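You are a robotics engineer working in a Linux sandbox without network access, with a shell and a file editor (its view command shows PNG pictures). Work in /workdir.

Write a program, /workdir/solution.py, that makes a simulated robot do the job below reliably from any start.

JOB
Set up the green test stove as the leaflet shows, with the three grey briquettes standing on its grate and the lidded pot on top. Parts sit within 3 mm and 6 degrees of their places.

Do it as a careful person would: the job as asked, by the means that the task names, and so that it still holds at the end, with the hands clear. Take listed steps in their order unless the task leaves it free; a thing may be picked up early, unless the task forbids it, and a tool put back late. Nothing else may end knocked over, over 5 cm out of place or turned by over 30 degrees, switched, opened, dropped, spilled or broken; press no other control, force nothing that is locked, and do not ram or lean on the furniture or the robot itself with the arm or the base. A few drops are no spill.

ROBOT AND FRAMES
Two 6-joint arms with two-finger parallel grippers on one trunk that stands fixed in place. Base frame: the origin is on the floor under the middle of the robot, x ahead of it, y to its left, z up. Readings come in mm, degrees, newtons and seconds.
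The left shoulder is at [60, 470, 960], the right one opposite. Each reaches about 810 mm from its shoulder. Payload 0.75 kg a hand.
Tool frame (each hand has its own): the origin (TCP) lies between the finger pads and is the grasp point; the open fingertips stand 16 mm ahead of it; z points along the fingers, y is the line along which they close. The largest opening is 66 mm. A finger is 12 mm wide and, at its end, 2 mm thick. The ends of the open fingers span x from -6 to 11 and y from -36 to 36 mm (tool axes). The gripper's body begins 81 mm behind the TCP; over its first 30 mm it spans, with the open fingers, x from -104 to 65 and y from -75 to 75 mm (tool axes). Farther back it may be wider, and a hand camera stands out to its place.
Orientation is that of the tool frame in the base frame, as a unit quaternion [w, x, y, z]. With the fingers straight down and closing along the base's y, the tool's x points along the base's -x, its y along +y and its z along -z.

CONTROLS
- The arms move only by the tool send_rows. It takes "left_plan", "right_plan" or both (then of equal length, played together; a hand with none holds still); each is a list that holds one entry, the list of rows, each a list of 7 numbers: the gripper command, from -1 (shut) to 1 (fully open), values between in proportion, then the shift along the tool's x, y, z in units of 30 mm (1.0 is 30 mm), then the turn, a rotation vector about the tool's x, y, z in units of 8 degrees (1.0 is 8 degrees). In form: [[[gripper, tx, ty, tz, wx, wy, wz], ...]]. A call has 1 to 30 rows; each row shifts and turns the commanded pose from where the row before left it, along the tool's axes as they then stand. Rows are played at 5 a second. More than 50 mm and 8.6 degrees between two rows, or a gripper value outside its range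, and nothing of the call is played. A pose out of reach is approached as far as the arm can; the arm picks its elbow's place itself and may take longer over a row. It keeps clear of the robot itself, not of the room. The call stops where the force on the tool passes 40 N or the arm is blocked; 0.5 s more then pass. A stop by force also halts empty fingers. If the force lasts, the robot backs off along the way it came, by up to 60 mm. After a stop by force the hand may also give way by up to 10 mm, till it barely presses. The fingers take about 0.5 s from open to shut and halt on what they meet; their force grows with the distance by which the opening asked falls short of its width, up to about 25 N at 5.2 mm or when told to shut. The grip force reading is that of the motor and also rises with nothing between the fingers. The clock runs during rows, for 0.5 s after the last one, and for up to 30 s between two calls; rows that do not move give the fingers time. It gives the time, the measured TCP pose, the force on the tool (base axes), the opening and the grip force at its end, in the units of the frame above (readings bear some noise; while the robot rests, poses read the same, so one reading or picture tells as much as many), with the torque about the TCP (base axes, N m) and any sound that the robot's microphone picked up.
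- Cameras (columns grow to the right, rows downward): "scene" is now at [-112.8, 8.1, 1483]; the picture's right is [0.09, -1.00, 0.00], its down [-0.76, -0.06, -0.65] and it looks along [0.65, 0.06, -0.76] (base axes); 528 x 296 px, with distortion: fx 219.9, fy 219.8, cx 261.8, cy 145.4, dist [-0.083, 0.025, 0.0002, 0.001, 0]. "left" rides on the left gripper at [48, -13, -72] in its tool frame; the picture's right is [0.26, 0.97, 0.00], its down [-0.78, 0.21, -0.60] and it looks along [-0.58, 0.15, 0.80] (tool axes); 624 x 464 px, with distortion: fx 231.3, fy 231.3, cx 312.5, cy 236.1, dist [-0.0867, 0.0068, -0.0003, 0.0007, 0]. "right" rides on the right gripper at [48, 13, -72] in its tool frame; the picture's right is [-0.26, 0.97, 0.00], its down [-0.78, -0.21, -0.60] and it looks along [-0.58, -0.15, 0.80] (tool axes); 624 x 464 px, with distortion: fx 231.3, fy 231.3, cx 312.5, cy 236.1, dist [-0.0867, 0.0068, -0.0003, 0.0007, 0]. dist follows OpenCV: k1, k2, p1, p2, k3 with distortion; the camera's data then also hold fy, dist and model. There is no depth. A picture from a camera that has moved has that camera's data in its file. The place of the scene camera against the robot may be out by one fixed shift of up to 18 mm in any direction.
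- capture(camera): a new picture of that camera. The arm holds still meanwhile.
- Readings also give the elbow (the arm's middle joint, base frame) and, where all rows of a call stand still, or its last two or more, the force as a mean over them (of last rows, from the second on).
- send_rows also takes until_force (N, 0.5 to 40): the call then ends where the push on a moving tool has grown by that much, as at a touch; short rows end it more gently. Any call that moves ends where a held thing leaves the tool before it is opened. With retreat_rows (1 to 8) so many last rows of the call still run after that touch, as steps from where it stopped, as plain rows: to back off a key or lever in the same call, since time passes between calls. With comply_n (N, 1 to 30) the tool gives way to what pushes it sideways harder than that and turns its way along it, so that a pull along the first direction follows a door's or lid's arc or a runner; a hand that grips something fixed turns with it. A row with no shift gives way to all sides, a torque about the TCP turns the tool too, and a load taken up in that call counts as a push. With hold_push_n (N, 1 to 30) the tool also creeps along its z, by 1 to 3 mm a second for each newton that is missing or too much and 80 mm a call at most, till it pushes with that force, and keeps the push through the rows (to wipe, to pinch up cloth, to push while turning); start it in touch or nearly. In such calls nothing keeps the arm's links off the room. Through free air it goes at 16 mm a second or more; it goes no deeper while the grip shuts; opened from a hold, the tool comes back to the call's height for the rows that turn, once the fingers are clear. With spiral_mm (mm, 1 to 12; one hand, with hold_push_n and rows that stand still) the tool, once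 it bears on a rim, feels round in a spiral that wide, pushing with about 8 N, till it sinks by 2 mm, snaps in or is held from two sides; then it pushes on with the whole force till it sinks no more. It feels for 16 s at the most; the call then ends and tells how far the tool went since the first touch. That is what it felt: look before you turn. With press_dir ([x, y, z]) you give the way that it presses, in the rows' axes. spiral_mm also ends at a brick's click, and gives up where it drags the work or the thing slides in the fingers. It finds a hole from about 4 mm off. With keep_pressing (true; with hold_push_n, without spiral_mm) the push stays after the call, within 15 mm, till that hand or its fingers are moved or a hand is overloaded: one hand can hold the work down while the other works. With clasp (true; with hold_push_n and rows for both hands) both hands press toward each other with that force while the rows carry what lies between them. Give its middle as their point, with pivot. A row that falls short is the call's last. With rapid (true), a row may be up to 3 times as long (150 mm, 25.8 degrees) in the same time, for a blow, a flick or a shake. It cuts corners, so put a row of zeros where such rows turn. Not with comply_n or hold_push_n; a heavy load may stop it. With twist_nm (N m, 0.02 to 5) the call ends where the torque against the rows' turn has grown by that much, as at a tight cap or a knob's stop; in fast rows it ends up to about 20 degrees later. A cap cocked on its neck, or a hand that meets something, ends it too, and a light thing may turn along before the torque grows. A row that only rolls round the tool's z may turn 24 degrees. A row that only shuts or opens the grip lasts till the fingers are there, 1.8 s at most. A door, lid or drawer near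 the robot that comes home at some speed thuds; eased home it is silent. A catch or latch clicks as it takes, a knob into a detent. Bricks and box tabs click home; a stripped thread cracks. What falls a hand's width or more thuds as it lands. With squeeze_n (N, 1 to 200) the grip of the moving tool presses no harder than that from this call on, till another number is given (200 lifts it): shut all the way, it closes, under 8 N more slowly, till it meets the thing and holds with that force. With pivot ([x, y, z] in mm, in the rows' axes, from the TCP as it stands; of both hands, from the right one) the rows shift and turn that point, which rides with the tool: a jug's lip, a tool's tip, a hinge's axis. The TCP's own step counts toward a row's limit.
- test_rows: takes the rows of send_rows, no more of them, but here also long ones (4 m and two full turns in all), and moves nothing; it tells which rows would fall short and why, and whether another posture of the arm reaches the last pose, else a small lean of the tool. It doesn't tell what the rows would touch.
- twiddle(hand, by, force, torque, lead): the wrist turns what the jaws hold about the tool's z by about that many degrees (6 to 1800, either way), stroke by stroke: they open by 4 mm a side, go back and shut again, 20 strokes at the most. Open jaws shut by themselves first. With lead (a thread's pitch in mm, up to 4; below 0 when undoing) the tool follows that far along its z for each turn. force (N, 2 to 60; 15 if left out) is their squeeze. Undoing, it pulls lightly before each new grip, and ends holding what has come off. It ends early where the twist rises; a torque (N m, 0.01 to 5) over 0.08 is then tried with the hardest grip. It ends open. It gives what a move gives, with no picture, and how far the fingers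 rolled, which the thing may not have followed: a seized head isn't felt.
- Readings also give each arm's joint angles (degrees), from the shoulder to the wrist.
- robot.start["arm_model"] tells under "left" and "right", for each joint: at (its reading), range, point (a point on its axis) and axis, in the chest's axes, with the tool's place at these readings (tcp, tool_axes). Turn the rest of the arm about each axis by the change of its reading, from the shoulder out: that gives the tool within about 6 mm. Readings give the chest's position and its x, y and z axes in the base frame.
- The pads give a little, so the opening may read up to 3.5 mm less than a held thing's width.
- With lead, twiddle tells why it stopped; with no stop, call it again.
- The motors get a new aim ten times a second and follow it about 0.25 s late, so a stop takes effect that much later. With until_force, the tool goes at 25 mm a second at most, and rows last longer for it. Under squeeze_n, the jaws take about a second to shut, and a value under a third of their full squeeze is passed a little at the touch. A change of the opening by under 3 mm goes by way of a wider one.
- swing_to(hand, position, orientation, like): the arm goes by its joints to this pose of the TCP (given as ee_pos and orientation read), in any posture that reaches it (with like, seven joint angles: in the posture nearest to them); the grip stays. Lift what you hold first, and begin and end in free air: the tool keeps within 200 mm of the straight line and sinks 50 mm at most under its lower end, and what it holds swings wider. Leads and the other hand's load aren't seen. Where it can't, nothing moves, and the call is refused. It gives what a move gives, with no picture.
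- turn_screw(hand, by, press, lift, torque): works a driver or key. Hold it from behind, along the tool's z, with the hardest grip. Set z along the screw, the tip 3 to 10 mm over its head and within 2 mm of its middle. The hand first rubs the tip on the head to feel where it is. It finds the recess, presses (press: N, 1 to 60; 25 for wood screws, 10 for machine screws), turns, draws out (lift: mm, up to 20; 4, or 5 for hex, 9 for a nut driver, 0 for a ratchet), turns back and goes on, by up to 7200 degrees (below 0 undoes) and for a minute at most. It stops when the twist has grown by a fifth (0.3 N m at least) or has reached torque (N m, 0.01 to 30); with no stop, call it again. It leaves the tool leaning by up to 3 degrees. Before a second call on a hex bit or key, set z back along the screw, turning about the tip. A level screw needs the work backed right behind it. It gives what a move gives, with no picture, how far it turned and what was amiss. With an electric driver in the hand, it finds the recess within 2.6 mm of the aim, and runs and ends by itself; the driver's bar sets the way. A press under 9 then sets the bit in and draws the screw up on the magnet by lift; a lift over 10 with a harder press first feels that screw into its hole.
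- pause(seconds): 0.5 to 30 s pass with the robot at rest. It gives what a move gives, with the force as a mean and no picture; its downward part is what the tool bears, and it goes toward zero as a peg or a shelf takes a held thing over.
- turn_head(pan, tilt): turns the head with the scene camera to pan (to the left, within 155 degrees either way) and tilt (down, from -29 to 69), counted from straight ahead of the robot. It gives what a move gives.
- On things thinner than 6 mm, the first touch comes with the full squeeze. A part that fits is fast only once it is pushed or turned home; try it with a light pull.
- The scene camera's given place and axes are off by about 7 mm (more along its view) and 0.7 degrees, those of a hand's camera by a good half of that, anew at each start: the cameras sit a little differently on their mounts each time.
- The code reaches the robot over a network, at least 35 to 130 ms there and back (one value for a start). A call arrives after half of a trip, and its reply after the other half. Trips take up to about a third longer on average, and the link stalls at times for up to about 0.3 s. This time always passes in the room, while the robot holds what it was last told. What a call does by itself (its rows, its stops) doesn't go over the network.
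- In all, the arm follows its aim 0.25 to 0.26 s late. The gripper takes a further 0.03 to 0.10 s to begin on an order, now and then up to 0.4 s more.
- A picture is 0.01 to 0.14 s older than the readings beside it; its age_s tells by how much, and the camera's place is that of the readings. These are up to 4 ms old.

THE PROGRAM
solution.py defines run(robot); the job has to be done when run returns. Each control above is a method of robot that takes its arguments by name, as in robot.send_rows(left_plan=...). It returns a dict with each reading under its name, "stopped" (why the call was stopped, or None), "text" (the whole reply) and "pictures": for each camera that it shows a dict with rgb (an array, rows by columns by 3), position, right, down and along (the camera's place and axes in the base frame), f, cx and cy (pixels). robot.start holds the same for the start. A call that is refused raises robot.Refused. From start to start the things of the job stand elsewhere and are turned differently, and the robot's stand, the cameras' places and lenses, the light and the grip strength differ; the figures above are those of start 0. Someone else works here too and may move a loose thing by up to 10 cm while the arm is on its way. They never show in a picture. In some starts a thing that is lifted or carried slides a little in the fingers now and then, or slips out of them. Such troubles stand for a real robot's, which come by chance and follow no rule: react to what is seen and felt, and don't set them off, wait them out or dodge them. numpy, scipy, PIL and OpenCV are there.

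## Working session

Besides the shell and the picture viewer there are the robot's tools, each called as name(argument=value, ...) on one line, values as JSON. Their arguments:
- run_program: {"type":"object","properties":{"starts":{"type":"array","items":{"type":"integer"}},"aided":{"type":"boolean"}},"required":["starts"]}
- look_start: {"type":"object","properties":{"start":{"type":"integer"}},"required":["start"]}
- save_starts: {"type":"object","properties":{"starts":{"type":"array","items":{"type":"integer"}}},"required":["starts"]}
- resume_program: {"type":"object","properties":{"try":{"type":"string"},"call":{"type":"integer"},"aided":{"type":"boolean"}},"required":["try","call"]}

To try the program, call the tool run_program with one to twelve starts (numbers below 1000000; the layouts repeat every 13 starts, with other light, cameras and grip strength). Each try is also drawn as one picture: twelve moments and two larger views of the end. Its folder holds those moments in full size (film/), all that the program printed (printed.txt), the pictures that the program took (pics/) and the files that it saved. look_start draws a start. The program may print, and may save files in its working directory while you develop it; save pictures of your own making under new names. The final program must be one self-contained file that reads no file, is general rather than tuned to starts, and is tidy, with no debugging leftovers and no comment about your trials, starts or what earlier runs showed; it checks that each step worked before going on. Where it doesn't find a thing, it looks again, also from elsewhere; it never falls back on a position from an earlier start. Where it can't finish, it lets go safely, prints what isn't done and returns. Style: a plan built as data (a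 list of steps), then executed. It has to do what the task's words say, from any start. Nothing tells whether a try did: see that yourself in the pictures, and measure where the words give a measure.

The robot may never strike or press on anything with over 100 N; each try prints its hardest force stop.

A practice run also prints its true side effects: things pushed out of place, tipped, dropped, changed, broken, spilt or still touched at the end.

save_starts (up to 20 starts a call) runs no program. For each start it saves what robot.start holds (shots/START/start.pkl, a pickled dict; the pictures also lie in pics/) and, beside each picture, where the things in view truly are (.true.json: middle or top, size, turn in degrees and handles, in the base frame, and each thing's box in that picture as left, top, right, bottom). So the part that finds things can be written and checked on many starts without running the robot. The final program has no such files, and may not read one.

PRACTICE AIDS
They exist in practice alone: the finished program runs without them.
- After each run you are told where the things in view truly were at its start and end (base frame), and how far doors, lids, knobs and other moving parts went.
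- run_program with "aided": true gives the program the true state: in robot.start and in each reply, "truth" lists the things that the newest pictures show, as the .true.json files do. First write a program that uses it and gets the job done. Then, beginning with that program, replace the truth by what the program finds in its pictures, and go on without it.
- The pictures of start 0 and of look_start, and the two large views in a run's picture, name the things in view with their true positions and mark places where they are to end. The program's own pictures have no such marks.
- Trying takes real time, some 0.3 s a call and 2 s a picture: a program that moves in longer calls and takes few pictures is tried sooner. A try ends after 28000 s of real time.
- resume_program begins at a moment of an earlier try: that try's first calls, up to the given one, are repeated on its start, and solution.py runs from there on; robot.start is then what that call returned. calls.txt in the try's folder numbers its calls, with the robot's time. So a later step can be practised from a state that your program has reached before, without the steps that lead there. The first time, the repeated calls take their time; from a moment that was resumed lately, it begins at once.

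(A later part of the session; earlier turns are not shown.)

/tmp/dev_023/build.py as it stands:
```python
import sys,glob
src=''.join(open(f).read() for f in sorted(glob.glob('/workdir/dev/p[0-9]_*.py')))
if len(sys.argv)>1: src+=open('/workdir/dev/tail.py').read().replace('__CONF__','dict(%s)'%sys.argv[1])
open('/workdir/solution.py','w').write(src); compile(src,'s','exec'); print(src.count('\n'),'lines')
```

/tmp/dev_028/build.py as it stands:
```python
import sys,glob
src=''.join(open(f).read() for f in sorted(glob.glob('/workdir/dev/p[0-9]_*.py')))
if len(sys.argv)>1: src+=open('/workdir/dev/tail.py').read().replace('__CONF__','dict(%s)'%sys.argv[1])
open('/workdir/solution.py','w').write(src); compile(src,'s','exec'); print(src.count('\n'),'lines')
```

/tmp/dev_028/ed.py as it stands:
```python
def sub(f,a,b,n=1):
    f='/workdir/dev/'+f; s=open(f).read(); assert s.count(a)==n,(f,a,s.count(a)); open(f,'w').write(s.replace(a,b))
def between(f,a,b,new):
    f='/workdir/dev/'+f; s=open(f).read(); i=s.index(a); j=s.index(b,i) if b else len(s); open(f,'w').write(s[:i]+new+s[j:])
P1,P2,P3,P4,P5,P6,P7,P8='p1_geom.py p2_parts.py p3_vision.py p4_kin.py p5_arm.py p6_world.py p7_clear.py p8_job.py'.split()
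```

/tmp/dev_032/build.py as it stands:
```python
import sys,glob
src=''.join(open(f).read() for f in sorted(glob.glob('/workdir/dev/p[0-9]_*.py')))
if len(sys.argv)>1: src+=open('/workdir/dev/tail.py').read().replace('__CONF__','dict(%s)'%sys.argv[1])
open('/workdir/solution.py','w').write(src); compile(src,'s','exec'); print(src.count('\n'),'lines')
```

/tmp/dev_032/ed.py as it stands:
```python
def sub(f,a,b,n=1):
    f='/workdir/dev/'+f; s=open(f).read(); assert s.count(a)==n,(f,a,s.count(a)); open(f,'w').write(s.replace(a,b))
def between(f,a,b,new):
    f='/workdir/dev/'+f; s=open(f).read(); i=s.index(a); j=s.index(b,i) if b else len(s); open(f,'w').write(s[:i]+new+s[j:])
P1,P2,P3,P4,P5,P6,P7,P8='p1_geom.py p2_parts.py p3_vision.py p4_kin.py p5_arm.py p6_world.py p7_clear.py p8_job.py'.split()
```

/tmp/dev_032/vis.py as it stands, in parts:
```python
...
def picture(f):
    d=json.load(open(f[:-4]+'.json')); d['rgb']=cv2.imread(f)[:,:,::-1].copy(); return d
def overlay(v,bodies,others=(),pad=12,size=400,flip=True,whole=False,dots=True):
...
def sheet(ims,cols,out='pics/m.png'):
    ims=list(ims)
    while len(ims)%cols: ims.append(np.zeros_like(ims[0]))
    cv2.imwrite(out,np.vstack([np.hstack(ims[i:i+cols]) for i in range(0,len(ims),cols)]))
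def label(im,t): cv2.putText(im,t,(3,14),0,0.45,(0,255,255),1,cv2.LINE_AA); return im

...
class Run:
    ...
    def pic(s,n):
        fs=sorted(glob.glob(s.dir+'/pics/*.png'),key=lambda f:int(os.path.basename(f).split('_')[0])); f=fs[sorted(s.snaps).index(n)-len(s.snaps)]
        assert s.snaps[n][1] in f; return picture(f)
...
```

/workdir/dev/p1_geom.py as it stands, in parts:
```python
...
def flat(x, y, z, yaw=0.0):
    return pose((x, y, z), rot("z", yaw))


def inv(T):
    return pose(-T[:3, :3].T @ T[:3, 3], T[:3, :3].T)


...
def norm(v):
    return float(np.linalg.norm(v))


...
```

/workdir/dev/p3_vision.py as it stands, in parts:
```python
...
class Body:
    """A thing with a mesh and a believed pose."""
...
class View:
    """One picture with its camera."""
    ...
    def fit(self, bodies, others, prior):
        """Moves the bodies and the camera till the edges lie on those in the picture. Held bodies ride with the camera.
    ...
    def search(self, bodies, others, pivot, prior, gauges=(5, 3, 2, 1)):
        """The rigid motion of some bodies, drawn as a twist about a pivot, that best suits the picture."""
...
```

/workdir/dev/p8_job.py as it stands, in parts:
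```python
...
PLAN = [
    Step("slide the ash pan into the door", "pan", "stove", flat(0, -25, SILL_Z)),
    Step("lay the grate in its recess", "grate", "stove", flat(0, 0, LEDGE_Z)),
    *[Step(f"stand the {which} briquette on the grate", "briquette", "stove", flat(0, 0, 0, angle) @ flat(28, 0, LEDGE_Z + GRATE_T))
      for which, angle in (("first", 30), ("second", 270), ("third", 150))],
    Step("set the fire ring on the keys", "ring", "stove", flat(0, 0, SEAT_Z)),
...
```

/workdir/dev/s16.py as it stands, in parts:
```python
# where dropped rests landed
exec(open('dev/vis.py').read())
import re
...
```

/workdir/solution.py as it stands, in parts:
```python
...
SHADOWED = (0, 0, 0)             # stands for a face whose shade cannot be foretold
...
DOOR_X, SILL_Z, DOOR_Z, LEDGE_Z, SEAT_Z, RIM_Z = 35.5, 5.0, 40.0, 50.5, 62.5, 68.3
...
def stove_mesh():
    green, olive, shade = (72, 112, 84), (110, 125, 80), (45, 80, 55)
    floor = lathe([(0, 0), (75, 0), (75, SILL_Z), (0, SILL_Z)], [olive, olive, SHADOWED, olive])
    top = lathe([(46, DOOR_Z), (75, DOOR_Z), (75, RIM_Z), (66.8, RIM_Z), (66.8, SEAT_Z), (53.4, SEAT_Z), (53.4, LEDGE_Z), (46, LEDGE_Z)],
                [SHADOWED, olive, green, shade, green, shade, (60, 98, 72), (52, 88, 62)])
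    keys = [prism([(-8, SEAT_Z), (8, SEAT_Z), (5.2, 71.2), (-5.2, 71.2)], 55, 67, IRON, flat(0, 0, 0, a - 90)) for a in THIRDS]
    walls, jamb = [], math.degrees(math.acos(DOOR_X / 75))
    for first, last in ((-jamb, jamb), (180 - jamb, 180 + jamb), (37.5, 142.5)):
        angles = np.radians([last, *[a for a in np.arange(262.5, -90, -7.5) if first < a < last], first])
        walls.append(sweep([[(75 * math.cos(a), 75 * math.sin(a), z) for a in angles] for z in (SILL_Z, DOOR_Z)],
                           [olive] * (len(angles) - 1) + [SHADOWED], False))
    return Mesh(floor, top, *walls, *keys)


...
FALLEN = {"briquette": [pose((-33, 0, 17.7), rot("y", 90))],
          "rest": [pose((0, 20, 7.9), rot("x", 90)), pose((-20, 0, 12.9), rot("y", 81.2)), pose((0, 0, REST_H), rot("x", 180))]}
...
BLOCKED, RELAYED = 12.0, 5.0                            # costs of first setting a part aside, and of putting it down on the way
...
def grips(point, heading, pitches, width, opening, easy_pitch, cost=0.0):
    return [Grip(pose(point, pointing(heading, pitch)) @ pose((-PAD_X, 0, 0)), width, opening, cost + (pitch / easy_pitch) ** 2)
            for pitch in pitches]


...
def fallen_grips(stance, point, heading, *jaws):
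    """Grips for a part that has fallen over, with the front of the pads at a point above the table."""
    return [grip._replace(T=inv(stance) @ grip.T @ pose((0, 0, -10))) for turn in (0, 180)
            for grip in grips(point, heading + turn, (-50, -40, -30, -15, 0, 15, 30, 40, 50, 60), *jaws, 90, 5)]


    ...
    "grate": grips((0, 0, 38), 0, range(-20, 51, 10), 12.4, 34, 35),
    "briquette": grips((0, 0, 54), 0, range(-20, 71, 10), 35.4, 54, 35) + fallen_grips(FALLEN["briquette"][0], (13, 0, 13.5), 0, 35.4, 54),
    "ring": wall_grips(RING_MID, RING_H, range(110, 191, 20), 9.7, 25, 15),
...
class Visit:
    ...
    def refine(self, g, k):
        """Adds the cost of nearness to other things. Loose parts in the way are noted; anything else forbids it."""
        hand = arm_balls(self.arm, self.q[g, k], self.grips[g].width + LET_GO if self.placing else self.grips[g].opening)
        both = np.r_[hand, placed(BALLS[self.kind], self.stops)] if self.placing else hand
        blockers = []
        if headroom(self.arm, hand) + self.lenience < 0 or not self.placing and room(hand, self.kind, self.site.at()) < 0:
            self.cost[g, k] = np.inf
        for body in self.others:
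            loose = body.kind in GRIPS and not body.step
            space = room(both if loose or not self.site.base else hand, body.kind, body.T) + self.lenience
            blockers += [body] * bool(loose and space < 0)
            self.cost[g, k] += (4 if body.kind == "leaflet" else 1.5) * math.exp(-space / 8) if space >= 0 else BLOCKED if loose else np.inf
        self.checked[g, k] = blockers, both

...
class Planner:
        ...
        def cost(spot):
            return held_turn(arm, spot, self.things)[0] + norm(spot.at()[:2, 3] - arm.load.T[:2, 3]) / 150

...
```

```bash
cd /workdir && python3 - <<'E'
exec(open('dev/ed.py').read())
sub(P2,'''(53.4, SEAT_Z), (53.4, LEDGE_Z), (46, LEDGE_Z)],
                [SHADOWED, olive,''','''(53.4, SEAT_Z), (53.4, LEDGE_Z),
                 (46, LEDGE_Z)], [SHADOWED, olive,''')
sub(P7,'''    "briquette": grips((0, 0, 54), 0, range(-20, 71, 10), 35.4, 54, 35) + fallen_grips(FALLEN["briquette"][0], (13, 0, 13.5), 0, 35.4, 54),''','''    "briquette": (grips((0, 0, 54), 0, range(-20, 71, 10), 35.4, 54, 35)
                  + fallen_grips(FALLEN["briquette"][0], (13, 0, 13.5), 0, 35.4, 54)),''')
sub(P7,'''            self.cost[g, k] += (4 if body.kind == "leaflet" else 1.5) * math.exp(-space / 8) if space >= 0 else BLOCKED if loose else np.inf
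''','''            nearness = (4 if body.kind == "leaflet" else 1.5) * math.exp(-space / 8)
            self.cost[g, k] += nearness if space >= 0 else BLOCKED if loose else np.inf
''')
E
python3 dev/build.py; python3 dev/lint.py; python3 -c "import solution; print(len(solution.PLAN))"; rm -rf __pycache__; cp solution.py dev/final_a.py
```

```text
1979 lines
unused []
unused local slope {'of'}
long []
['print(f"{step.words}: {impasse}")', 'print(f"{step.words}: {trouble}")', 'print(trouble)', 'print("not done:", step.words)']
11
```

run_program(starts=[104,105,106,107,108,109,110,111,112,113,115,116])

```text
start 104: the program ran to its end; ended at 1158 s after 607 calls; force stops 0; side effects: none; picture: runs/041_start104/film.png
truly, at the start (base frame, mm): silver ash pan middle [356.0, -276.0, 764.0], turned -71.0 degrees; black grate middle [460.0, 277.0, 774.0], turned -84.0 degrees; grey test briquette middle [315.0, -77.0, 783.0], turned -48.0 degrees; grey test briquette middle [488.0, -237.0, 783.0], turned -95.0 degrees; grey test briquette middle [478.0, -309.0, 783.0], turned -4.0 degrees; clay fire ring middle [480.0, -114.0, 787.0], turned -103.0 degrees; black pot rest middle [350.0, 305.0, 770.0], turned -124.0 degrees; black pot rest middle [286.0, 317.0, 770.0], turned -10.0 degrees; black pot rest middle [313.0, 144.0, 770.0], turned 102.0 degrees; silver test pot middle [638.0, 344.0, 780.0], turned 84.0 degrees; silver pot lid middle [653.0, -114.0, 768.0], turned -86.0 degrees; green stove body middle [450.0, 100.0, 785.0], turned -45.0 degrees; pink serving spoon middle [647.0, 37.0, 757.0], turned 166.0 degrees
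truly, at the end (base frame, mm): silver ash pan middle [432.0, 83.0, 770.0], turned -45.0 degrees; black grate middle [451.0, 100.0, 824.0], turned 84.0 degrees; grey test briquette middle [444.0, 127.0, 839.0], turned -68.0 degrees; grey test briquette middle [431.0, 80.0, 839.0], turned -64.0 degrees; clay fire ring middle [451.0, 99.0, 849.0], turned -45.0 degrees; black pot rest middle [393.0, 115.0, 885.0], turned -14.0 degrees; black pot rest middle [467.0, 43.0, 885.0], turned -74.0 degrees; black pot rest middle [494.0, 142.0, 885.0], turned -134.0 degrees; silver test pot middle [450.0, 101.0, 935.0], turned -45.0 degrees; silver pot lid middle [450.0, 99.0, 976.0], turned -28.0 degrees; stove leaflet middle [424.0, 565.0, 883.0], turned -90.0 degrees
set the second pot rest in its notch: the rest is not where it was

start 105: the program ran to its end; ended at 1180 s after 603 calls; force stops 0; side effects: none; picture: runs/041_start105/film.png
truly, at the start (base frame, mm): silver ash pan middle [348.0, -209.0, 764.0], turned -10.0 degrees; black grate middle [461.0, 280.0, 774.0], turned -93.0 degrees; grey test briquette middle [468.0, -232.0, 783.0], turned -107.0 degrees; grey test briquette middle [322.0, -74.0, 783.0], turned 137.0 degrees; grey test briquette middle [480.0, -294.0, 783.0], turned -17.0 degrees; clay fire ring middle [476.0, -92.0, 787.0], turned -89.0 degrees; black pot rest middle [346.0, 279.0, 770.0], turned -142.0 degrees; black pot rest middle [286.0, 275.0, 770.0], turned -52.0 degrees; black pot rest middle [300.0, 163.0, 770.0], turned 26.0 degrees; silver test pot middle [622.0, 289.0, 780.0], turned 5.0 degrees; silver pot lid middle [627.0, -99.0, 768.0], turned -97.0 degrees; green stove body middle [450.0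, 100.0, 785.0], turned -45.0 degrees; pink serving spoon middle [647.0, 37.0, 757.0], turned 166.0 degrees
truly, at the end (base frame, mm): silver ash pan middle [433.0, 81.0, 770.0], turned -45.0 degrees; black grate middle [451.0, 101.0, 824.0], turned -165.0 degrees; grey test briquette middle [444.0, 129.0, 839.0], turned -97.0 degrees; grey test briquette middle [431.0, 80.0, 839.0], turned -98.0 degrees; clay fire ring middle [450.0, 100.0, 849.0], turned -44.0 degrees; black pot rest middle [467.0, 42.0, 885.0], turned 105.0 degrees; black pot rest middle [391.0, 116.0, 885.0], turned -16.0 degrees; black pot rest middle [493.0, 144.0, 885.0], turned 46.0 degrees; silver test pot middle [451.0, 99.0, 935.0], turned -45.0 degrees; silver pot lid middle [451.0, 100.0, 976.0], turned 20.0 degrees; stove leaflet middle [424.0, 565.0, 883.0], turned -90.0 degrees
lay the grate in its recess: the briquette is not where it was

start 106: the program ran to its end; ended at 1237 s after 653 calls; force stops 0; side effects: none; picture: runs/041_start106/film.png
truly, at the start (base frame, mm): silver ash pan middle [382.0, -223.0, 764.0], turned -91.0 degrees; black grate middle [469.0, 274.0, 774.0], turned -88.0 degrees; grey test briquette middle [433.0, -295.0, 783.0], turned 79.0 degrees; grey test briquette middle [323.0, -111.0, 783.0], turned -13.0 degrees; grey test briquette middle [493.0, -200.0, 783.0], turned -90.0 degrees; clay fire ring middle [432.0, -94.0, 787.0], turned -94.0 degrees; black pot rest middle [300.0, -13.0, 770.0], turned 59.0 degrees; black pot rest middle [333.0, 304.0, 770.0], turned 13.0 degrees; black pot rest middle [284.0, 375.0, 770.0], turned -139.0 degrees; silver test pot middle [630.0, 292.0, 780.0], turned -78.0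 degrees; silver pot lid middle [614.0, -127.0, 768.0], turned -137.0 degrees; green stove body middle [450.0, 100.0, 785.0], turned -45.0 degrees; pink serving spoon middle [647.0, 37.0, 757.0], turned 166.0 degrees
truly, at the end (base frame, mm): silver ash pan middle [432.0, 82.0, 770.0], turned -45.0 degrees; black grate middle [450.0, 99.0, 824.0], turned -165.0 degrees; grey test briquette middle [441.0, 128.0, 839.0], turned 76.0 degrees; grey test briquette middle [429.0, 81.0, 839.0], turned -174.0 degrees; clay fire ring middle [450.0, 100.0, 849.0], turned -44.0 degrees; black pot rest middle [491.0, 142.0, 885.0], turned 46.0 degrees; black pot rest middle [391.0, 115.0, 885.0], turned -14.0 degrees; black pot rest middle [466.0, 42.0, 885.0], turned 106.0 degrees; silver test pot middle [450.0, 99.0, 935.0], turned 136.0 degrees; silver pot lid middle [449.0, 99.0, 976.0], turned -3.0 degrees; stove leaflet middle [424.0, 565.0, 883.0], turned -90.0 degrees

start 107: the program ran to its end; ended at 1214 s after 639 calls; force stops 0; side effects: none; picture: runs/041_start107/film.png
truly, at the start (base frame, mm): silver ash pan middle [280.0, -233.0, 764.0], turned 8.0 degrees; black grate middle [387.0, 275.0, 774.0], turned -96.0 degrees; grey test briquette middle [363.0, -231.0, 783.0], turned 91.0 degrees; grey test briquette middle [441.0, -189.0, 783.0], turned -95.0 degrees; grey test briquette middle [465.0, -260.0, 783.0], turned 40.0 degrees; clay fire ring middle [420.0, -90.0, 787.0], turned -90.0 degrees; black pot rest middle [257.0, 37.0, 770.0], turned -177.0 degrees; black pot rest middle [280.0, 286.0, 770.0], turned -85.0 degrees; black pot rest middle [281.0, -61.0, 770.0], turned -1.0 degrees; silver test pot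 middle [566.0, 283.0, 780.0], turned 2.0 degrees; silver pot lid middle [600.0, -97.0, 768.0], turned 174.0 degrees; green stove body middle [400.0, 100.0, 785.0], turned -45.0 degrees; pink serving spoon middle [597.0, 37.0, 757.0], turned 166.0 degrees; charcoal briquette middle [752.0, -506.0, 872.0], turned 85.0 degrees
truly, at the end (base frame, mm): silver ash pan middle [381.0, 84.0, 770.0], turned -45.0 degrees; black grate middle [401.0, 99.0, 824.0], turned 45.0 degrees; grey test briquette middle [379.0, 79.0, 839.0], turned 158.0 degrees; grey test briquette middle [394.0, 128.0, 839.0], turned -130.0 degrees; clay fire ring middle [400.0, 100.0, 849.0], turned -44.0 degrees; black pot rest middle [443.0, 142.0, 885.0], turned -135.0 degrees; black pot rest middle [342.0, 114.0, 885.0], turned -17.0 degrees; black pot rest middle [416.0, 42.0, 885.0], turned 106.0 degrees; silver test pot middle [400.0, 100.0, 935.0], turned -45.0 degrees; silver pot lid middle [401.0, 100.0, 976.0], turned 175.0 degrees; stove leaflet middle [374.0, 565.0, 883.0], turned -90.0 degrees
set the fire ring on the keys: the ring is not where it was

start 108: the program ran to its end; ended at 1281 s after 651 calls; force stops 5, the hardest at 40 N; side effects: none; picture: runs/041_start108/film.png
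truly, at the start (base frame, mm): silver ash pan middle [384.0, -299.0, 764.0], turned 178.0 degrees; black grate middle [533.0, 225.0, 774.0], turned -94.0 degrees; grey test briquette middle [472.0, -263.0, 783.0], turned -77.0 degrees; grey test briquette middle [575.0, -261.0, 783.0], turned -83.0 degrees; grey test briquette middle [539.0, -326.0, 783.0], turned -106.0 degrees; clay fire ring middle [533.0, -157.0, 787.0], turned 88.0 degrees; black pot rest middle [352.0, 7.0, 770.0], turned 97.0 degrees; black pot rest middle [359.0, 170.0, 770.0], turned -53.0 degrees; black pot rest middle [418.0, 193.0, 770.0], turned 55.0 degrees; silver test pot middle [741.0, 145.0, 780.0], turned -39.0 degrees; silver pot lid middle [688.0, -268.0, 768.0], turned -173.0 degrees; green stove body middle [500.0, 50.0, 785.0], turned -45.0 degrees; pink serving spoon middle [697.0, -13.0, 757.0], turned 166.0 degrees
truly, at the end (base frame, mm): silver ash pan middle [481.0, 33.0, 770.0], turned -45.0 degrees; black grate middle [501.0, 49.0, 824.0], turned -164.0 degrees; grey test briquette middle [479.0, 31.0, 839.0], turned -125.0 degrees; grey test briquette middle [492.0, 77.0, 839.0], turned -85.0 degrees; clay fire ring middle [500.0, 50.0, 849.0], turned -165.0 degrees; black pot rest middle [515.0, -7.0, 885.0], turned -74.0 degrees; black pot rest middle [541.0, 93.0, 885.0], turned -136.0 degrees; black pot rest middle [441.0, 66.0, 885.0], turned 165.0 degrees; silver test pot middle [500.0, 52.0, 935.0], turned -45.0 degrees; silver pot lid middle [499.0, 52.0, 976.0], turned -170.0 degrees; stove leaflet middle [474.0, 515.0, 883.0], turned -90.0 degrees
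set the first pot rest in its notch: the way leads out of the left arm's reach

start 109: the program ran to its end; ended at 1302 s after 698 calls; force stops 0; side effects: none; picture: runs/041_start109/film.png
truly, at the start (base frame, mm): silver ash pan middle [359.0, -182.0, 764.0], turned -16.0 degrees; black grate middle [459.0, 281.0, 774.0], turned -94.0 degrees; grey test briquette middle [395.0, -52.0, 783.0], turned -147.0 degrees; grey test briquette middle [381.0, -308.0, 783.0], turned -38.0 degrees; grey test briquette middle [501.0, -243.0, 783.0], turned -130.0 degrees; clay fire ring middle [501.0, -96.0, 787.0], turned -89.0 degrees; black pot rest middle [366.0, 283.0, 770.0], turned 34.0 degrees; black pot rest middle [288.0, 269.0, 770.0], turned -139.0 degrees; black pot rest middle [305.0, 93.0, 770.0], turned -175.0 degrees; silver test pot middle [611.0, 291.0, 780.0], turned -93.0 degrees; silver pot lid middle [634.0, -250.0, 768.0], turned -87.0 degrees; green stove body middle [450.0, 100.0, 785.0], turned -45.0 degrees; pink serving spoon middle [647.0, 37.0, 757.0], turned 166.0 degrees
truly, at the end (base frame, mm): silver ash pan middle [431.0, 83.0, 770.0], turned -45.0 degrees; black grate middle [451.0, 100.0, 824.0], turned 69.0 degrees; grey test briquette middle [431.0, 80.0, 839.0], turned -106.0 degrees; grey test briquette middle [443.0, 128.0, 839.0], turned -126.0 degrees; clay fire ring middle [449.0, 100.0, 849.0], turned -45.0 degrees; black pot rest middle [464.0, 43.0, 885.0], turned -75.0 degrees; black pot rest middle [390.0, 116.0, 885.0], turned -16.0 degrees; black pot rest middle [491.0, 143.0, 885.0], turned -135.0 degrees; silver test pot middle [451.0, 100.0, 935.0], turned 135.0 degrees;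 silver pot lid middle [452.0, 101.0, 976.0], turned -101.0 degrees; stove leaflet middle [424.0, 565.0, 883.0], turned -90.0 degrees

start 110: the program ran to its end; ended at 1099 s after 544 calls; force stops 0; side effects: none; picture: runs/041_start110/film.png
truly, at the start (base frame, mm): silver ash pan middle [286.0, -118.0, 764.0], turned 13.0 degrees; black grate middle [418.0, 322.0, 774.0], turned -96.0 degrees; grey test briquette middle [335.0, -237.0, 783.0], turned 113.0 degrees; grey test briquette middle [439.0, -153.0, 783.0], turned -101.0 degrees; grey test briquette middle [422.0, -210.0, 783.0], turned 168.0 degrees; clay fire ring middle [420.0, -40.0, 787.0], turned -90.0 degrees; black pot rest middle [265.0, 285.0, 770.0], turned -164.0 degrees; black pot rest middle [241.0, 198.0, 770.0], turned -34.0 degrees; black pot rest middle [254.0, 110.0, 770.0], turned -58.0 degrees; silver test pot middle [590.0, 296.0, 780.0], turned -89.0 degrees; silver pot lid middle [581.0, -67.0, 768.0], turned -97.0 degrees; green stove body middle [400.0, 150.0, 785.0], turned -45.0 degrees; pink serving spoon middle [597.0, 87.0, 757.0], turned 166.0 degrees
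truly, at the end (base frame, mm): silver ash pan middle [382.0, 133.0, 770.0], turned -45.0 degrees; black grate middle [401.0, 151.0, 824.0], turned -52.0 degrees; grey test briquette middle [381.0, 132.0, 839.0], turned -149.0 degrees; grey test briquette middle [392.0, 178.0, 839.0], turned -132.0 degrees; clay fire ring middle [400.0, 150.0, 849.0], turned -164.0 degrees; black pot rest middle [442.0, 192.0, 885.0], turned -133.0 degrees; black pot rest middle [415.0, 93.0, 885.0], turned 105.0 degrees; black pot rest middle [341.0, 166.0, 885.0], turned -15.0 degrees; silver test pot middle [399.0, 150.0, 935.0], turned -44.0 degrees; silver pot lid middle [399.0, 150.0, 976.0], turned -79.0 degrees; stove leaflet middle [399.0, 613.0, 883.0], turned -89.0 degrees

start 111: the program ran to its end; ended at 1141 s after 621 calls; force stops 0; side effects: none; picture: runs/041_start111/film.png
truly, at the start (base frame, mm): silver ash pan middle [342.0, -214.0, 764.0], turned -8.0 degrees; black grate middle [481.0, 282.0, 774.0], turned -86.0 degrees; grey test briquette middle [430.0, -217.0, 783.0], turned 13.0 degrees; grey test briquette middle [362.0, -47.0, 783.0], turned 25.0 degrees; grey test briquette middle [510.0, -292.0, 783.0], turned 115.0 degrees; clay fire ring middle [470.0, -90.0, 787.0], turned -90.0 degrees; black pot rest middle [309.0, 291.0, 770.0], turned 1.0 degrees; black pot rest middle [382.0, 263.0, 770.0], turned 166.0 degrees; black pot rest middle [290.0, 188.0, 770.0], turned 79.0 degrees; silver test pot middle [686.0, 189.0, 780.0], turned -96.0 degrees; silver pot lid middle [632.0, -233.0, 768.0], turned -1.0 degrees; green stove body middle [450.0, 100.0, 785.0], turned -45.0 degrees; pink serving spoon middle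 [647.0, 37.0, 757.0], turned 166.0 degrees
truly, at the end (base frame, mm): silver ash pan middle [432.0, 83.0, 770.0], turned -45.0 degrees; black grate middle [451.0, 100.0, 824.0], turned -139.0 degrees; grey test briquette middle [442.0, 127.0, 839.0], turned -11.0 degrees; grey test briquette middle [431.0, 80.0, 839.0], turned 47.0 degrees; clay fire ring middle [450.0, 100.0, 849.0], turned -44.0 degrees; black pot rest middle [466.0, 43.0, 885.0], turned -75.0 degrees; black pot rest middle [391.0, 115.0, 885.0], turned 166.0 degrees; black pot rest middle [493.0, 143.0, 885.0], turned 46.0 degrees; silver test pot middle [449.0, 100.0, 935.0], turned -44.0 degrees; silver pot lid middle [449.0, 101.0, 976.0], turned 31.0 degrees; stove leaflet middle [424.0, 565.0, 883.0], turned -90.0 degrees

start 112: the program ran to its end; ended at 1346 s after 710 calls; force stops 1, the hardest at 40 N; side effects: none; picture: runs/041_start112/film.png
truly, at the start (base frame, mm): silver ash pan middle [391.0, -185.0, 764.0], turned -68.0 degrees; black grate middle [551.0, 325.0, 774.0], turned -100.0 degrees; grey test briquette middle [343.0, -73.0, 783.0], turned -93.0 degrees; grey test briquette middle [413.0, -45.0, 783.0], turned 172.0 degrees; grey test briquette middle [521.0, -171.0, 783.0], turned 77.0 degrees; clay fire ring middle [516.0, -43.0, 787.0], turned -93.0 degrees; black pot rest middle [356.0, 50.0, 770.0], turned -16.0 degrees; black pot rest middle [344.0, 165.0, 770.0], turned 14.0 degrees; black pot rest middle [395.0, 287.0, 770.0], turned -165.0 degrees; silver test pot middle [738.0, 248.0, 780.0], turned 173.0 degrees; silver pot lid middle [660.0, -93.0, 768.0], turned -91.0 degrees; green stove body middle [500.0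, 150.0, 785.0], turned -45.0 degrees
truly, at the end (base frame, mm): silver ash pan middle [482.0, 132.0, 770.0], turned -45.0 degrees; black grate middle [500.0, 151.0, 824.0], turned 75.0 degrees; grey test briquette middle [492.0, 178.0, 839.0], turned -137.0 degrees; grey test briquette middle [481.0, 129.0, 839.0], turned 108.0 degrees; clay fire ring middle [500.0, 150.0, 849.0], turned -44.0 degrees; black pot rest middle [542.0, 193.0, 885.0], turned 45.0 degrees; black pot rest middle [441.0, 166.0, 885.0], turned 165.0 degrees; black pot rest middle [515.0, 93.0, 885.0], turned 105.0 degrees; silver test pot middle [499.0, 149.0, 935.0], turned 135.0 degrees; silver pot lid middle [500.0, 150.0, 976.0], turned -134.0 degrees; stove leaflet middle [487.0, 612.0, 883.0], turned -90.0 degrees

start 113: the program ran to its end; ended at 1370 s after 720 calls; force stops 0; side effects: none; picture: runs/041_start113/film.png
truly, at the start (base frame, mm): silver ash pan middle [312.0, -143.0, 764.0], turned -179.0 degrees; black grate middle [449.0, 283.0, 774.0], turned -86.0 degrees; grey test briquette middle [487.0, -225.0, 783.0], turned -12.0 degrees; grey test briquette middle [450.0, -288.0, 783.0], turned 61.0 degrees; grey test briquette middle [305.0, -272.0, 783.0], turned 70.0 degrees; clay fire ring middle [503.0, -116.0, 787.0], turned -97.0 degrees; black pot rest middle [308.0, 129.0, 770.0], turned -175.0 degrees; black pot rest middle [307.0, -35.0, 770.0], turned -12.0 degrees; black pot rest middle [316.0, 270.0, 770.0], turned -61.0 degrees; silver test pot middle [710.0, 174.0, 780.0], turned -7.0 degrees; silver pot lid middle [653.0, -165.0, 768.0], turned -87.0 degrees; green stove body middle [450.0, 100.0, 785.0], turned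 -45.0 degrees; pink serving spoon middle [647.0, 37.0, 757.0], turned 166.0 degrees
truly, at the end (base frame, mm): silver ash pan middle [431.0, 83.0, 770.0], turned -45.0 degrees; black grate middle [450.0, 99.0, 824.0], turned -157.0 degrees; grey test briquette middle [442.0, 128.0, 839.0], turned -42.0 degrees; grey test briquette middle [431.0, 81.0, 839.0], turned -10.0 degrees; clay fire ring middle [451.0, 99.0, 849.0], turned -45.0 degrees; black pot rest middle [392.0, 115.0, 885.0], turned -15.0 degrees; black pot rest middle [493.0, 141.0, 885.0], turned 46.0 degrees; black pot rest middle [467.0, 43.0, 885.0], turned -75.0 degrees; silver test pot middle [451.0, 100.0, 935.0], turned -44.0 degrees; silver pot lid middle [452.0, 100.0, 976.0], turned -28.0 degrees; stove leaflet middle [424.0, 565.0, 883.0], turned -90.0 degrees
set the first pot rest in its notch: the rest slipped out
set the pot on the rests: the pot is not where it was

start 115: the program ran to its end; ended at 969 s after 487 calls; force stops 0; side effects: none; picture: runs/041_start115/film.png
truly, at the start (base frame, mm): silver ash pan middle [302.0, -267.0, 764.0], turned 4.0 degrees; black grate middle [391.0, 222.0, 774.0], turned -90.0 degrees; grey test briquette middle [458.0, -261.0, 783.0], turned 104.0 degrees; grey test briquette middle [470.0, -340.0, 783.0], turned -137.0 degrees; grey test briquette middle [387.0, -332.0, 783.0], turned 173.0 degrees; clay fire ring middle [423.0, -150.0, 787.0], turned -90.0 degrees; black pot rest middle [287.0, 217.0, 770.0], turned 18.0 degrees; black pot rest middle [258.0, 142.0, 770.0], turned -92.0 degrees; black pot rest middle [246.0, 76.0, 770.0], turned -82.0 degrees; silver test pot middle [660.0, 148.0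, 780.0], turned -6.0 degrees; silver pot lid middle [595.0, -147.0, 768.0], turned -99.0 degrees; green stove body middle [400.0, 50.0, 785.0], turned -45.0 degrees; pink serving spoon middle [597.0, -13.0, 757.0], turned 166.0 degrees
truly, at the end (base frame, mm): silver ash pan middle [381.0, 33.0, 770.0], turned -45.0 degrees; black grate middle [401.0, 50.0, 824.0], turned 180.0 degrees; grey test briquette middle [394.0, 78.0, 839.0], turned 61.0 degrees; grey test briquette middle [380.0, 30.0, 839.0], turned -118.0 degrees; clay fire ring middle [400.0, 50.0, 849.0], turned -165.0 degrees; black pot rest middle [415.0, -7.0, 885.0], turned -75.0 degrees; black pot rest middle [343.0, 66.0, 885.0], turned -15.0 degrees; black pot rest middle [443.0, 92.0, 885.0], turned 45.0 degrees; silver test pot middle [400.0, 50.0, 935.0], turned -45.0 degrees; silver pot lid middle [400.0, 50.0, 976.0], turned -81.0 degrees; stove leaflet middle [370.0, 513.0, 883.0], turned -89.0 degrees
set the pot on the rests: the pot is not where it was

start 116: the program ran to its end; ended at 1242 s after 646 calls; force stops 0; side effects: none; picture: runs/041_start116/film.png
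truly, at the start (base frame, mm): silver ash pan middle [381.0, -100.0, 764.0], turned -176.0 degrees; black grate middle [531.0, 277.0, 774.0], turned -78.0 degrees; grey test briquette middle [398.0, -263.0, 783.0], turned -115.0 degrees; grey test briquette middle [499.0, -230.0, 783.0], turned -28.0 degrees; grey test briquette middle [473.0, -290.0, 783.0], turned 15.0 degrees; clay fire ring middle [520.0, -90.0, 787.0], turned -90.0 degrees; black pot rest middle [397.0, 272.0, 770.0], turned 58.0 degrees; black pot rest middle [357.0, 196.0, 770.0], turned 8.0 degrees; black pot rest middle [337.0, 243.0, 770.0], turned -16.0 degrees; silver test pot middle [690.0, 201.0, 780.0], turned -87.0 degrees; silver pot lid middle [665.0, -182.0, 768.0], turned -87.0 degrees; green stove body middle [500.0, 100.0, 785.0], turned -45.0 degrees
truly, at the end (base frame, mm): silver ash pan middle [482.0, 82.0, 770.0], turned -45.0 degrees; black grate middle [500.0, 101.0, 824.0], turned -138.0 degrees; grey test briquette middle [493.0, 127.0, 839.0], turned -101.0 degrees; grey test briquette middle [481.0, 80.0, 839.0], turned -57.0 degrees; clay fire ring middle [500.0, 100.0, 849.0], turned -44.0 degrees; black pot rest middle [516.0, 43.0, 885.0], turned -75.0 degrees; black pot rest middle [543.0, 143.0, 885.0], turned 45.0 degrees; black pot rest middle [443.0, 114.0, 885.0], turned -15.0 degrees; silver test pot middle [500.0, 101.0, 935.0], turned -46.0 degrees; silver pot lid middle [500.0, 102.0, 976.0], turned 27.0 degrees; stove leaflet middle [474.0, 565.0, 883.0], turned -90.0 degrees
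```

```bash
cd /workdir
cat > dev/v1.py <<'E'
# hidden briquette of an unaided try, measured against the ring in the try's late pictures
exec(open('dev/vis.py').read())
SX={3:(400,100),4:(500,50),6:(400,150),8:(500,150),11:(400,50),12:(500,100)}
def one(d):
    n=int(d.split('start')[1]); S=flat(*SX.get(n%13,(450,100)),750,-45)
    fs=sorted([f for f in glob.glob(d+'/pics/*.png') if 'scene' not in f],key=lambda f:-int(os.path.basename(f).split('_')[0]))
    out,im,last=[],None,None
    for f in fs[:48]:
        v=View(picture(f))
        if norm(v.T[:2,3]-S[:2,3])>170 or v.T[2,3]<950 or v.T[2,3]>1130: continue
        st,ring=Body('stove',S),Body('ring',S@PLAN[5].place); br=[Body('briquette',S@p.place) for p in PLAN[2:5]]
        B=[st,ring,Body('grate',S@PLAN[1].place),*br]
        v.T=inv(v.search([st,ring],B,v.T,np.diag(np.square([12,12,8,3,3,3]))))@v.T
        tight=[.1]*3+[.05]*3
        v.fit([st,ring],B,np.diag(np.square(tight*2+[8,8,8,2,2,2])))
        if ring.match<0.6: continue
        v.fit([st,ring,*br],B,np.diag(np.square(tight*2+[2.5,2.5,.3,.3,.3,.1]*3+[2,2,2,.5,.5,.5])))
        if br[0].match>0.55 and br[0].seen>60 and ring.match>0.6:
            out.append((br[0].T-S@PLAN[2].place)[:2,3])
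            if im is None: im=label(overlay(v,[ring],B,pad=10,size=250,dots=False),str(n)); last=fs.index(f)
            if len(out)==4: break
    print(n,'n=%d'%len(out),'offset',np.mean(out,0).round(1) if out else None,'%.1f mm'%norm(np.mean(out,0)) if out else '','spread',np.std(out,0).round(1) if out else '','pics from end',last,flush=True)
    if im is not None: cv2.imwrite('/tmp/v_%d.png'%n,im)
for d in sys.argv[1:]: one(d)
E
export OMP_NUM_THREADS=1; D=(runs/041_*); (timeout 550 python3 dev/v1.py ${D[@]:0:6} > /tmp/a.txt 2>&1 & timeout 550 python3 dev/v1.py ${D[@]:6} > /tmp/b.txt 2>&1; wait); cat /tmp/a.txt /tmp/b.txt; python3 - <<'E'
exec(open('dev/vis.py').read())
sheet([cv2.imread(f) for f in sorted(glob.glob('/tmp/v_1*.png'))],6)
E
```

```text
104 n=4 offset [-1.5 -0.2] 1.5 mm spread [0.3 0.7] pics from end 22
105 n=0 offset None  spread  pics from end None
106 n=0 offset None  spread  pics from end None
107 n=0 offset None  spread  pics from end None
108 n=0 offset None  spread  pics from end None
109 n=1 offset [1.7 0. ] 1.7 mm spread [0. 0.] pics from end 42
110 n=1 offset [ 1.  -0.3] 1.1 mm spread [0. 0.] pics from end 35
111 n=0 offset None  spread  pics from end None
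112 n=0 offset None  spread  pics from end None
113 n=0 offset None  spread  pics from end None
115 n=3 offset [-1.4  0.8] 1.6 mm spread [0.3 0.8] pics from end 43
116 n=0 offset None  spread  pics from end None
```

View /workdir/pics/m.png

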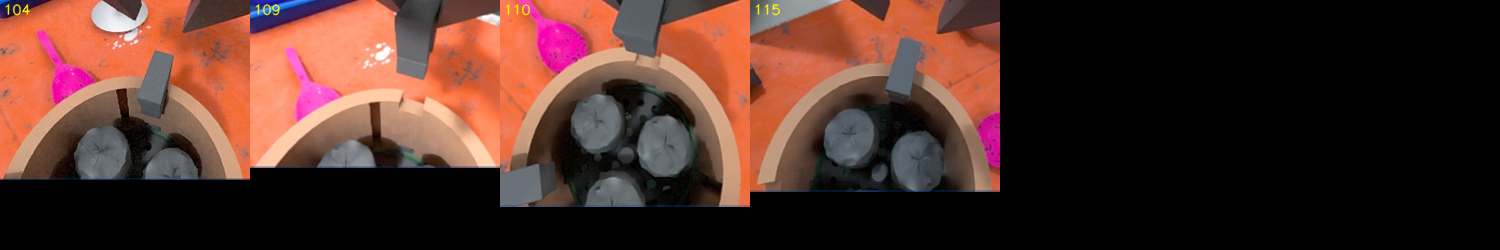

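View /workdir/runs/041_start108/film.png

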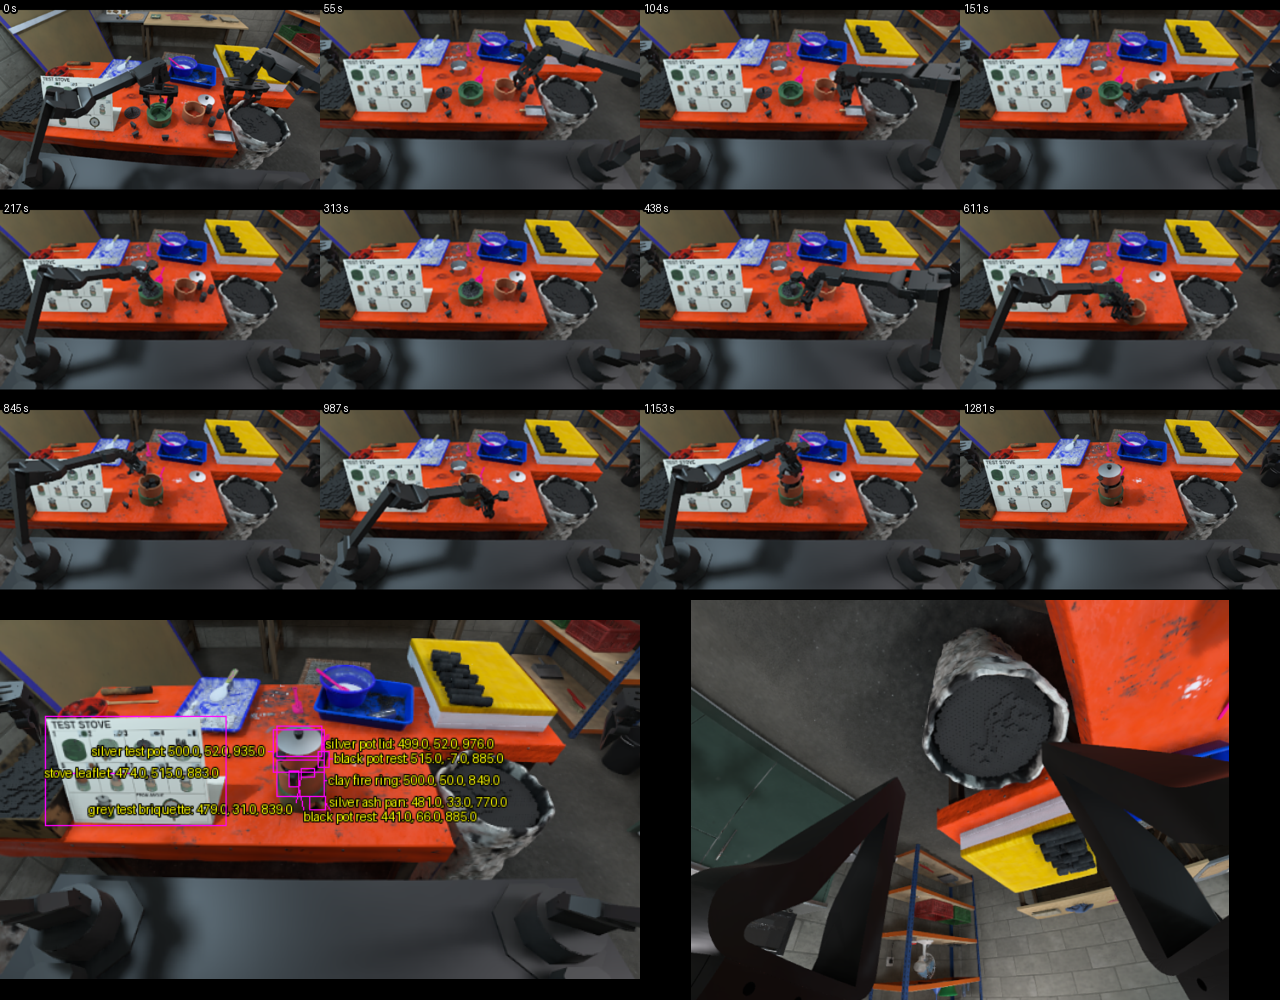

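```bash
cd /workdir && cat dev/v1.py && cmp solution.py dev/final_a.py && echo same && ls runs | tail -20
```

```text
# hidden briquette of an unaided try, measured against the ring in the try's late pictures
exec(open('dev/vis.py').read())
SX={3:(400,100),4:(500,50),6:(400,150),8:(500,150),11:(400,50),12:(500,100)}
def one(d):
    n=int(d.split('start')[1]); S=flat(*SX.get(n%13,(450,100)),750,-45)
    fs=sorted([f for f in glob.glob(d+'/pics/*.png') if 'scene' not in f],key=lambda f:-int(os.path.basename(f).split('_')[0]))
    out,im,last=[],None,None
    for f in fs[:48]:
        v=View(picture(f))
        if norm(v.T[:2,3]-S[:2,3])>170 or v.T[2,3]<950 or v.T[2,3]>1130: continue
        st,ring=Body('stove',S),Body('ring',S@PLAN[5].place); br=[Body('briquette',S@p.place) for p in PLAN[2:5]]
        B=[st,ring,Body('grate',S@PLAN[1].place),*br]
        v.T=inv(v.search([st,ring],B,v.T,np.diag(np.square([12,12,8,3,3,3]))))@v.T
        tight=[.1]*3+[.05]*3
        v.fit([st,ring],B,np.diag(np.square(tight*2+[8,8,8,2,2,2])))
        if ring.match<0.6: continue
        v.fit([st,ring,*br],B,np.diag(np.square(tight*2+[2.5,2.5,.3,.3,.3,.1]*3+[2,2,2,.5,.5,.5])))
        if br[0].match>0.55 and br[0].seen>60 and ring.match>0.6:
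            out.append((br[0].T-S@PLAN[2].place)[:2,3])
            if im is None: im=label(overlay(v,[ring],B,pad=10,size=250,dots=False),str(n)); last=fs.index(f)
            if len(out)==4: break
    print(n,'n=%d'%len(out),'offset',np.mean(out,0).round(1) if out else None,'%.1f mm'%norm(np.mean(out,0)) if out else '','spread',np.std(out,0).round(1) if out else '','pics from end',last,flush=True)
    if im is not None: cv2.imwrite('/tmp/v_%d.png'%n,im)
for d in sys.argv[1:]: one(d)
same
038_start94
038_start95
038_start96
038_start97
038_start98
038_start99
039_start91
040_start95
041_start104
041_start105
041_start106
041_start107
041_start108
041_start109
041_start110
041_start111
041_start112
041_start113
041_start115
041_start116
## trunk plate: x<180, z<848 incl. robot margin (all y)
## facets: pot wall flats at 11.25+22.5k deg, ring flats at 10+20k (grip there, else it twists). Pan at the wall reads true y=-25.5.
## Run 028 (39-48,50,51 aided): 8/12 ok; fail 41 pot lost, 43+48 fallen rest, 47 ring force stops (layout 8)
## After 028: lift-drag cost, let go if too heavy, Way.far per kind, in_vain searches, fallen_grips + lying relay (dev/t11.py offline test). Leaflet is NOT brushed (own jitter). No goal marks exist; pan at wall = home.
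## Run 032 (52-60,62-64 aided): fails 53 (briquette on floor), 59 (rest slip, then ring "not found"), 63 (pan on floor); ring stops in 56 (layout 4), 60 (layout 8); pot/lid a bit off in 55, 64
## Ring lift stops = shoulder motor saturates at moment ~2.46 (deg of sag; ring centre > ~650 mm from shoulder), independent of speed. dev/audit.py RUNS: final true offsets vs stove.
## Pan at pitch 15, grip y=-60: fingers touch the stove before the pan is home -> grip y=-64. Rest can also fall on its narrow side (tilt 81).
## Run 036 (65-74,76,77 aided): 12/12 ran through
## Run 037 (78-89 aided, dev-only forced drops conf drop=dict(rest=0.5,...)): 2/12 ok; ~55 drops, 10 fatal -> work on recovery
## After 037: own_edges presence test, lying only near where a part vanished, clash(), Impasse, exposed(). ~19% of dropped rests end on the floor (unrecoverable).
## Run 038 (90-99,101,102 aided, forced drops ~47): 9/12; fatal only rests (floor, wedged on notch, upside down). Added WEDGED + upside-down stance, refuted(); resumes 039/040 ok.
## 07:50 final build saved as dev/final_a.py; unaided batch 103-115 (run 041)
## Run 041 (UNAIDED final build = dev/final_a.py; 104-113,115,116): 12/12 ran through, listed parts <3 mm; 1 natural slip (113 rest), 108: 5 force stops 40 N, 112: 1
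```

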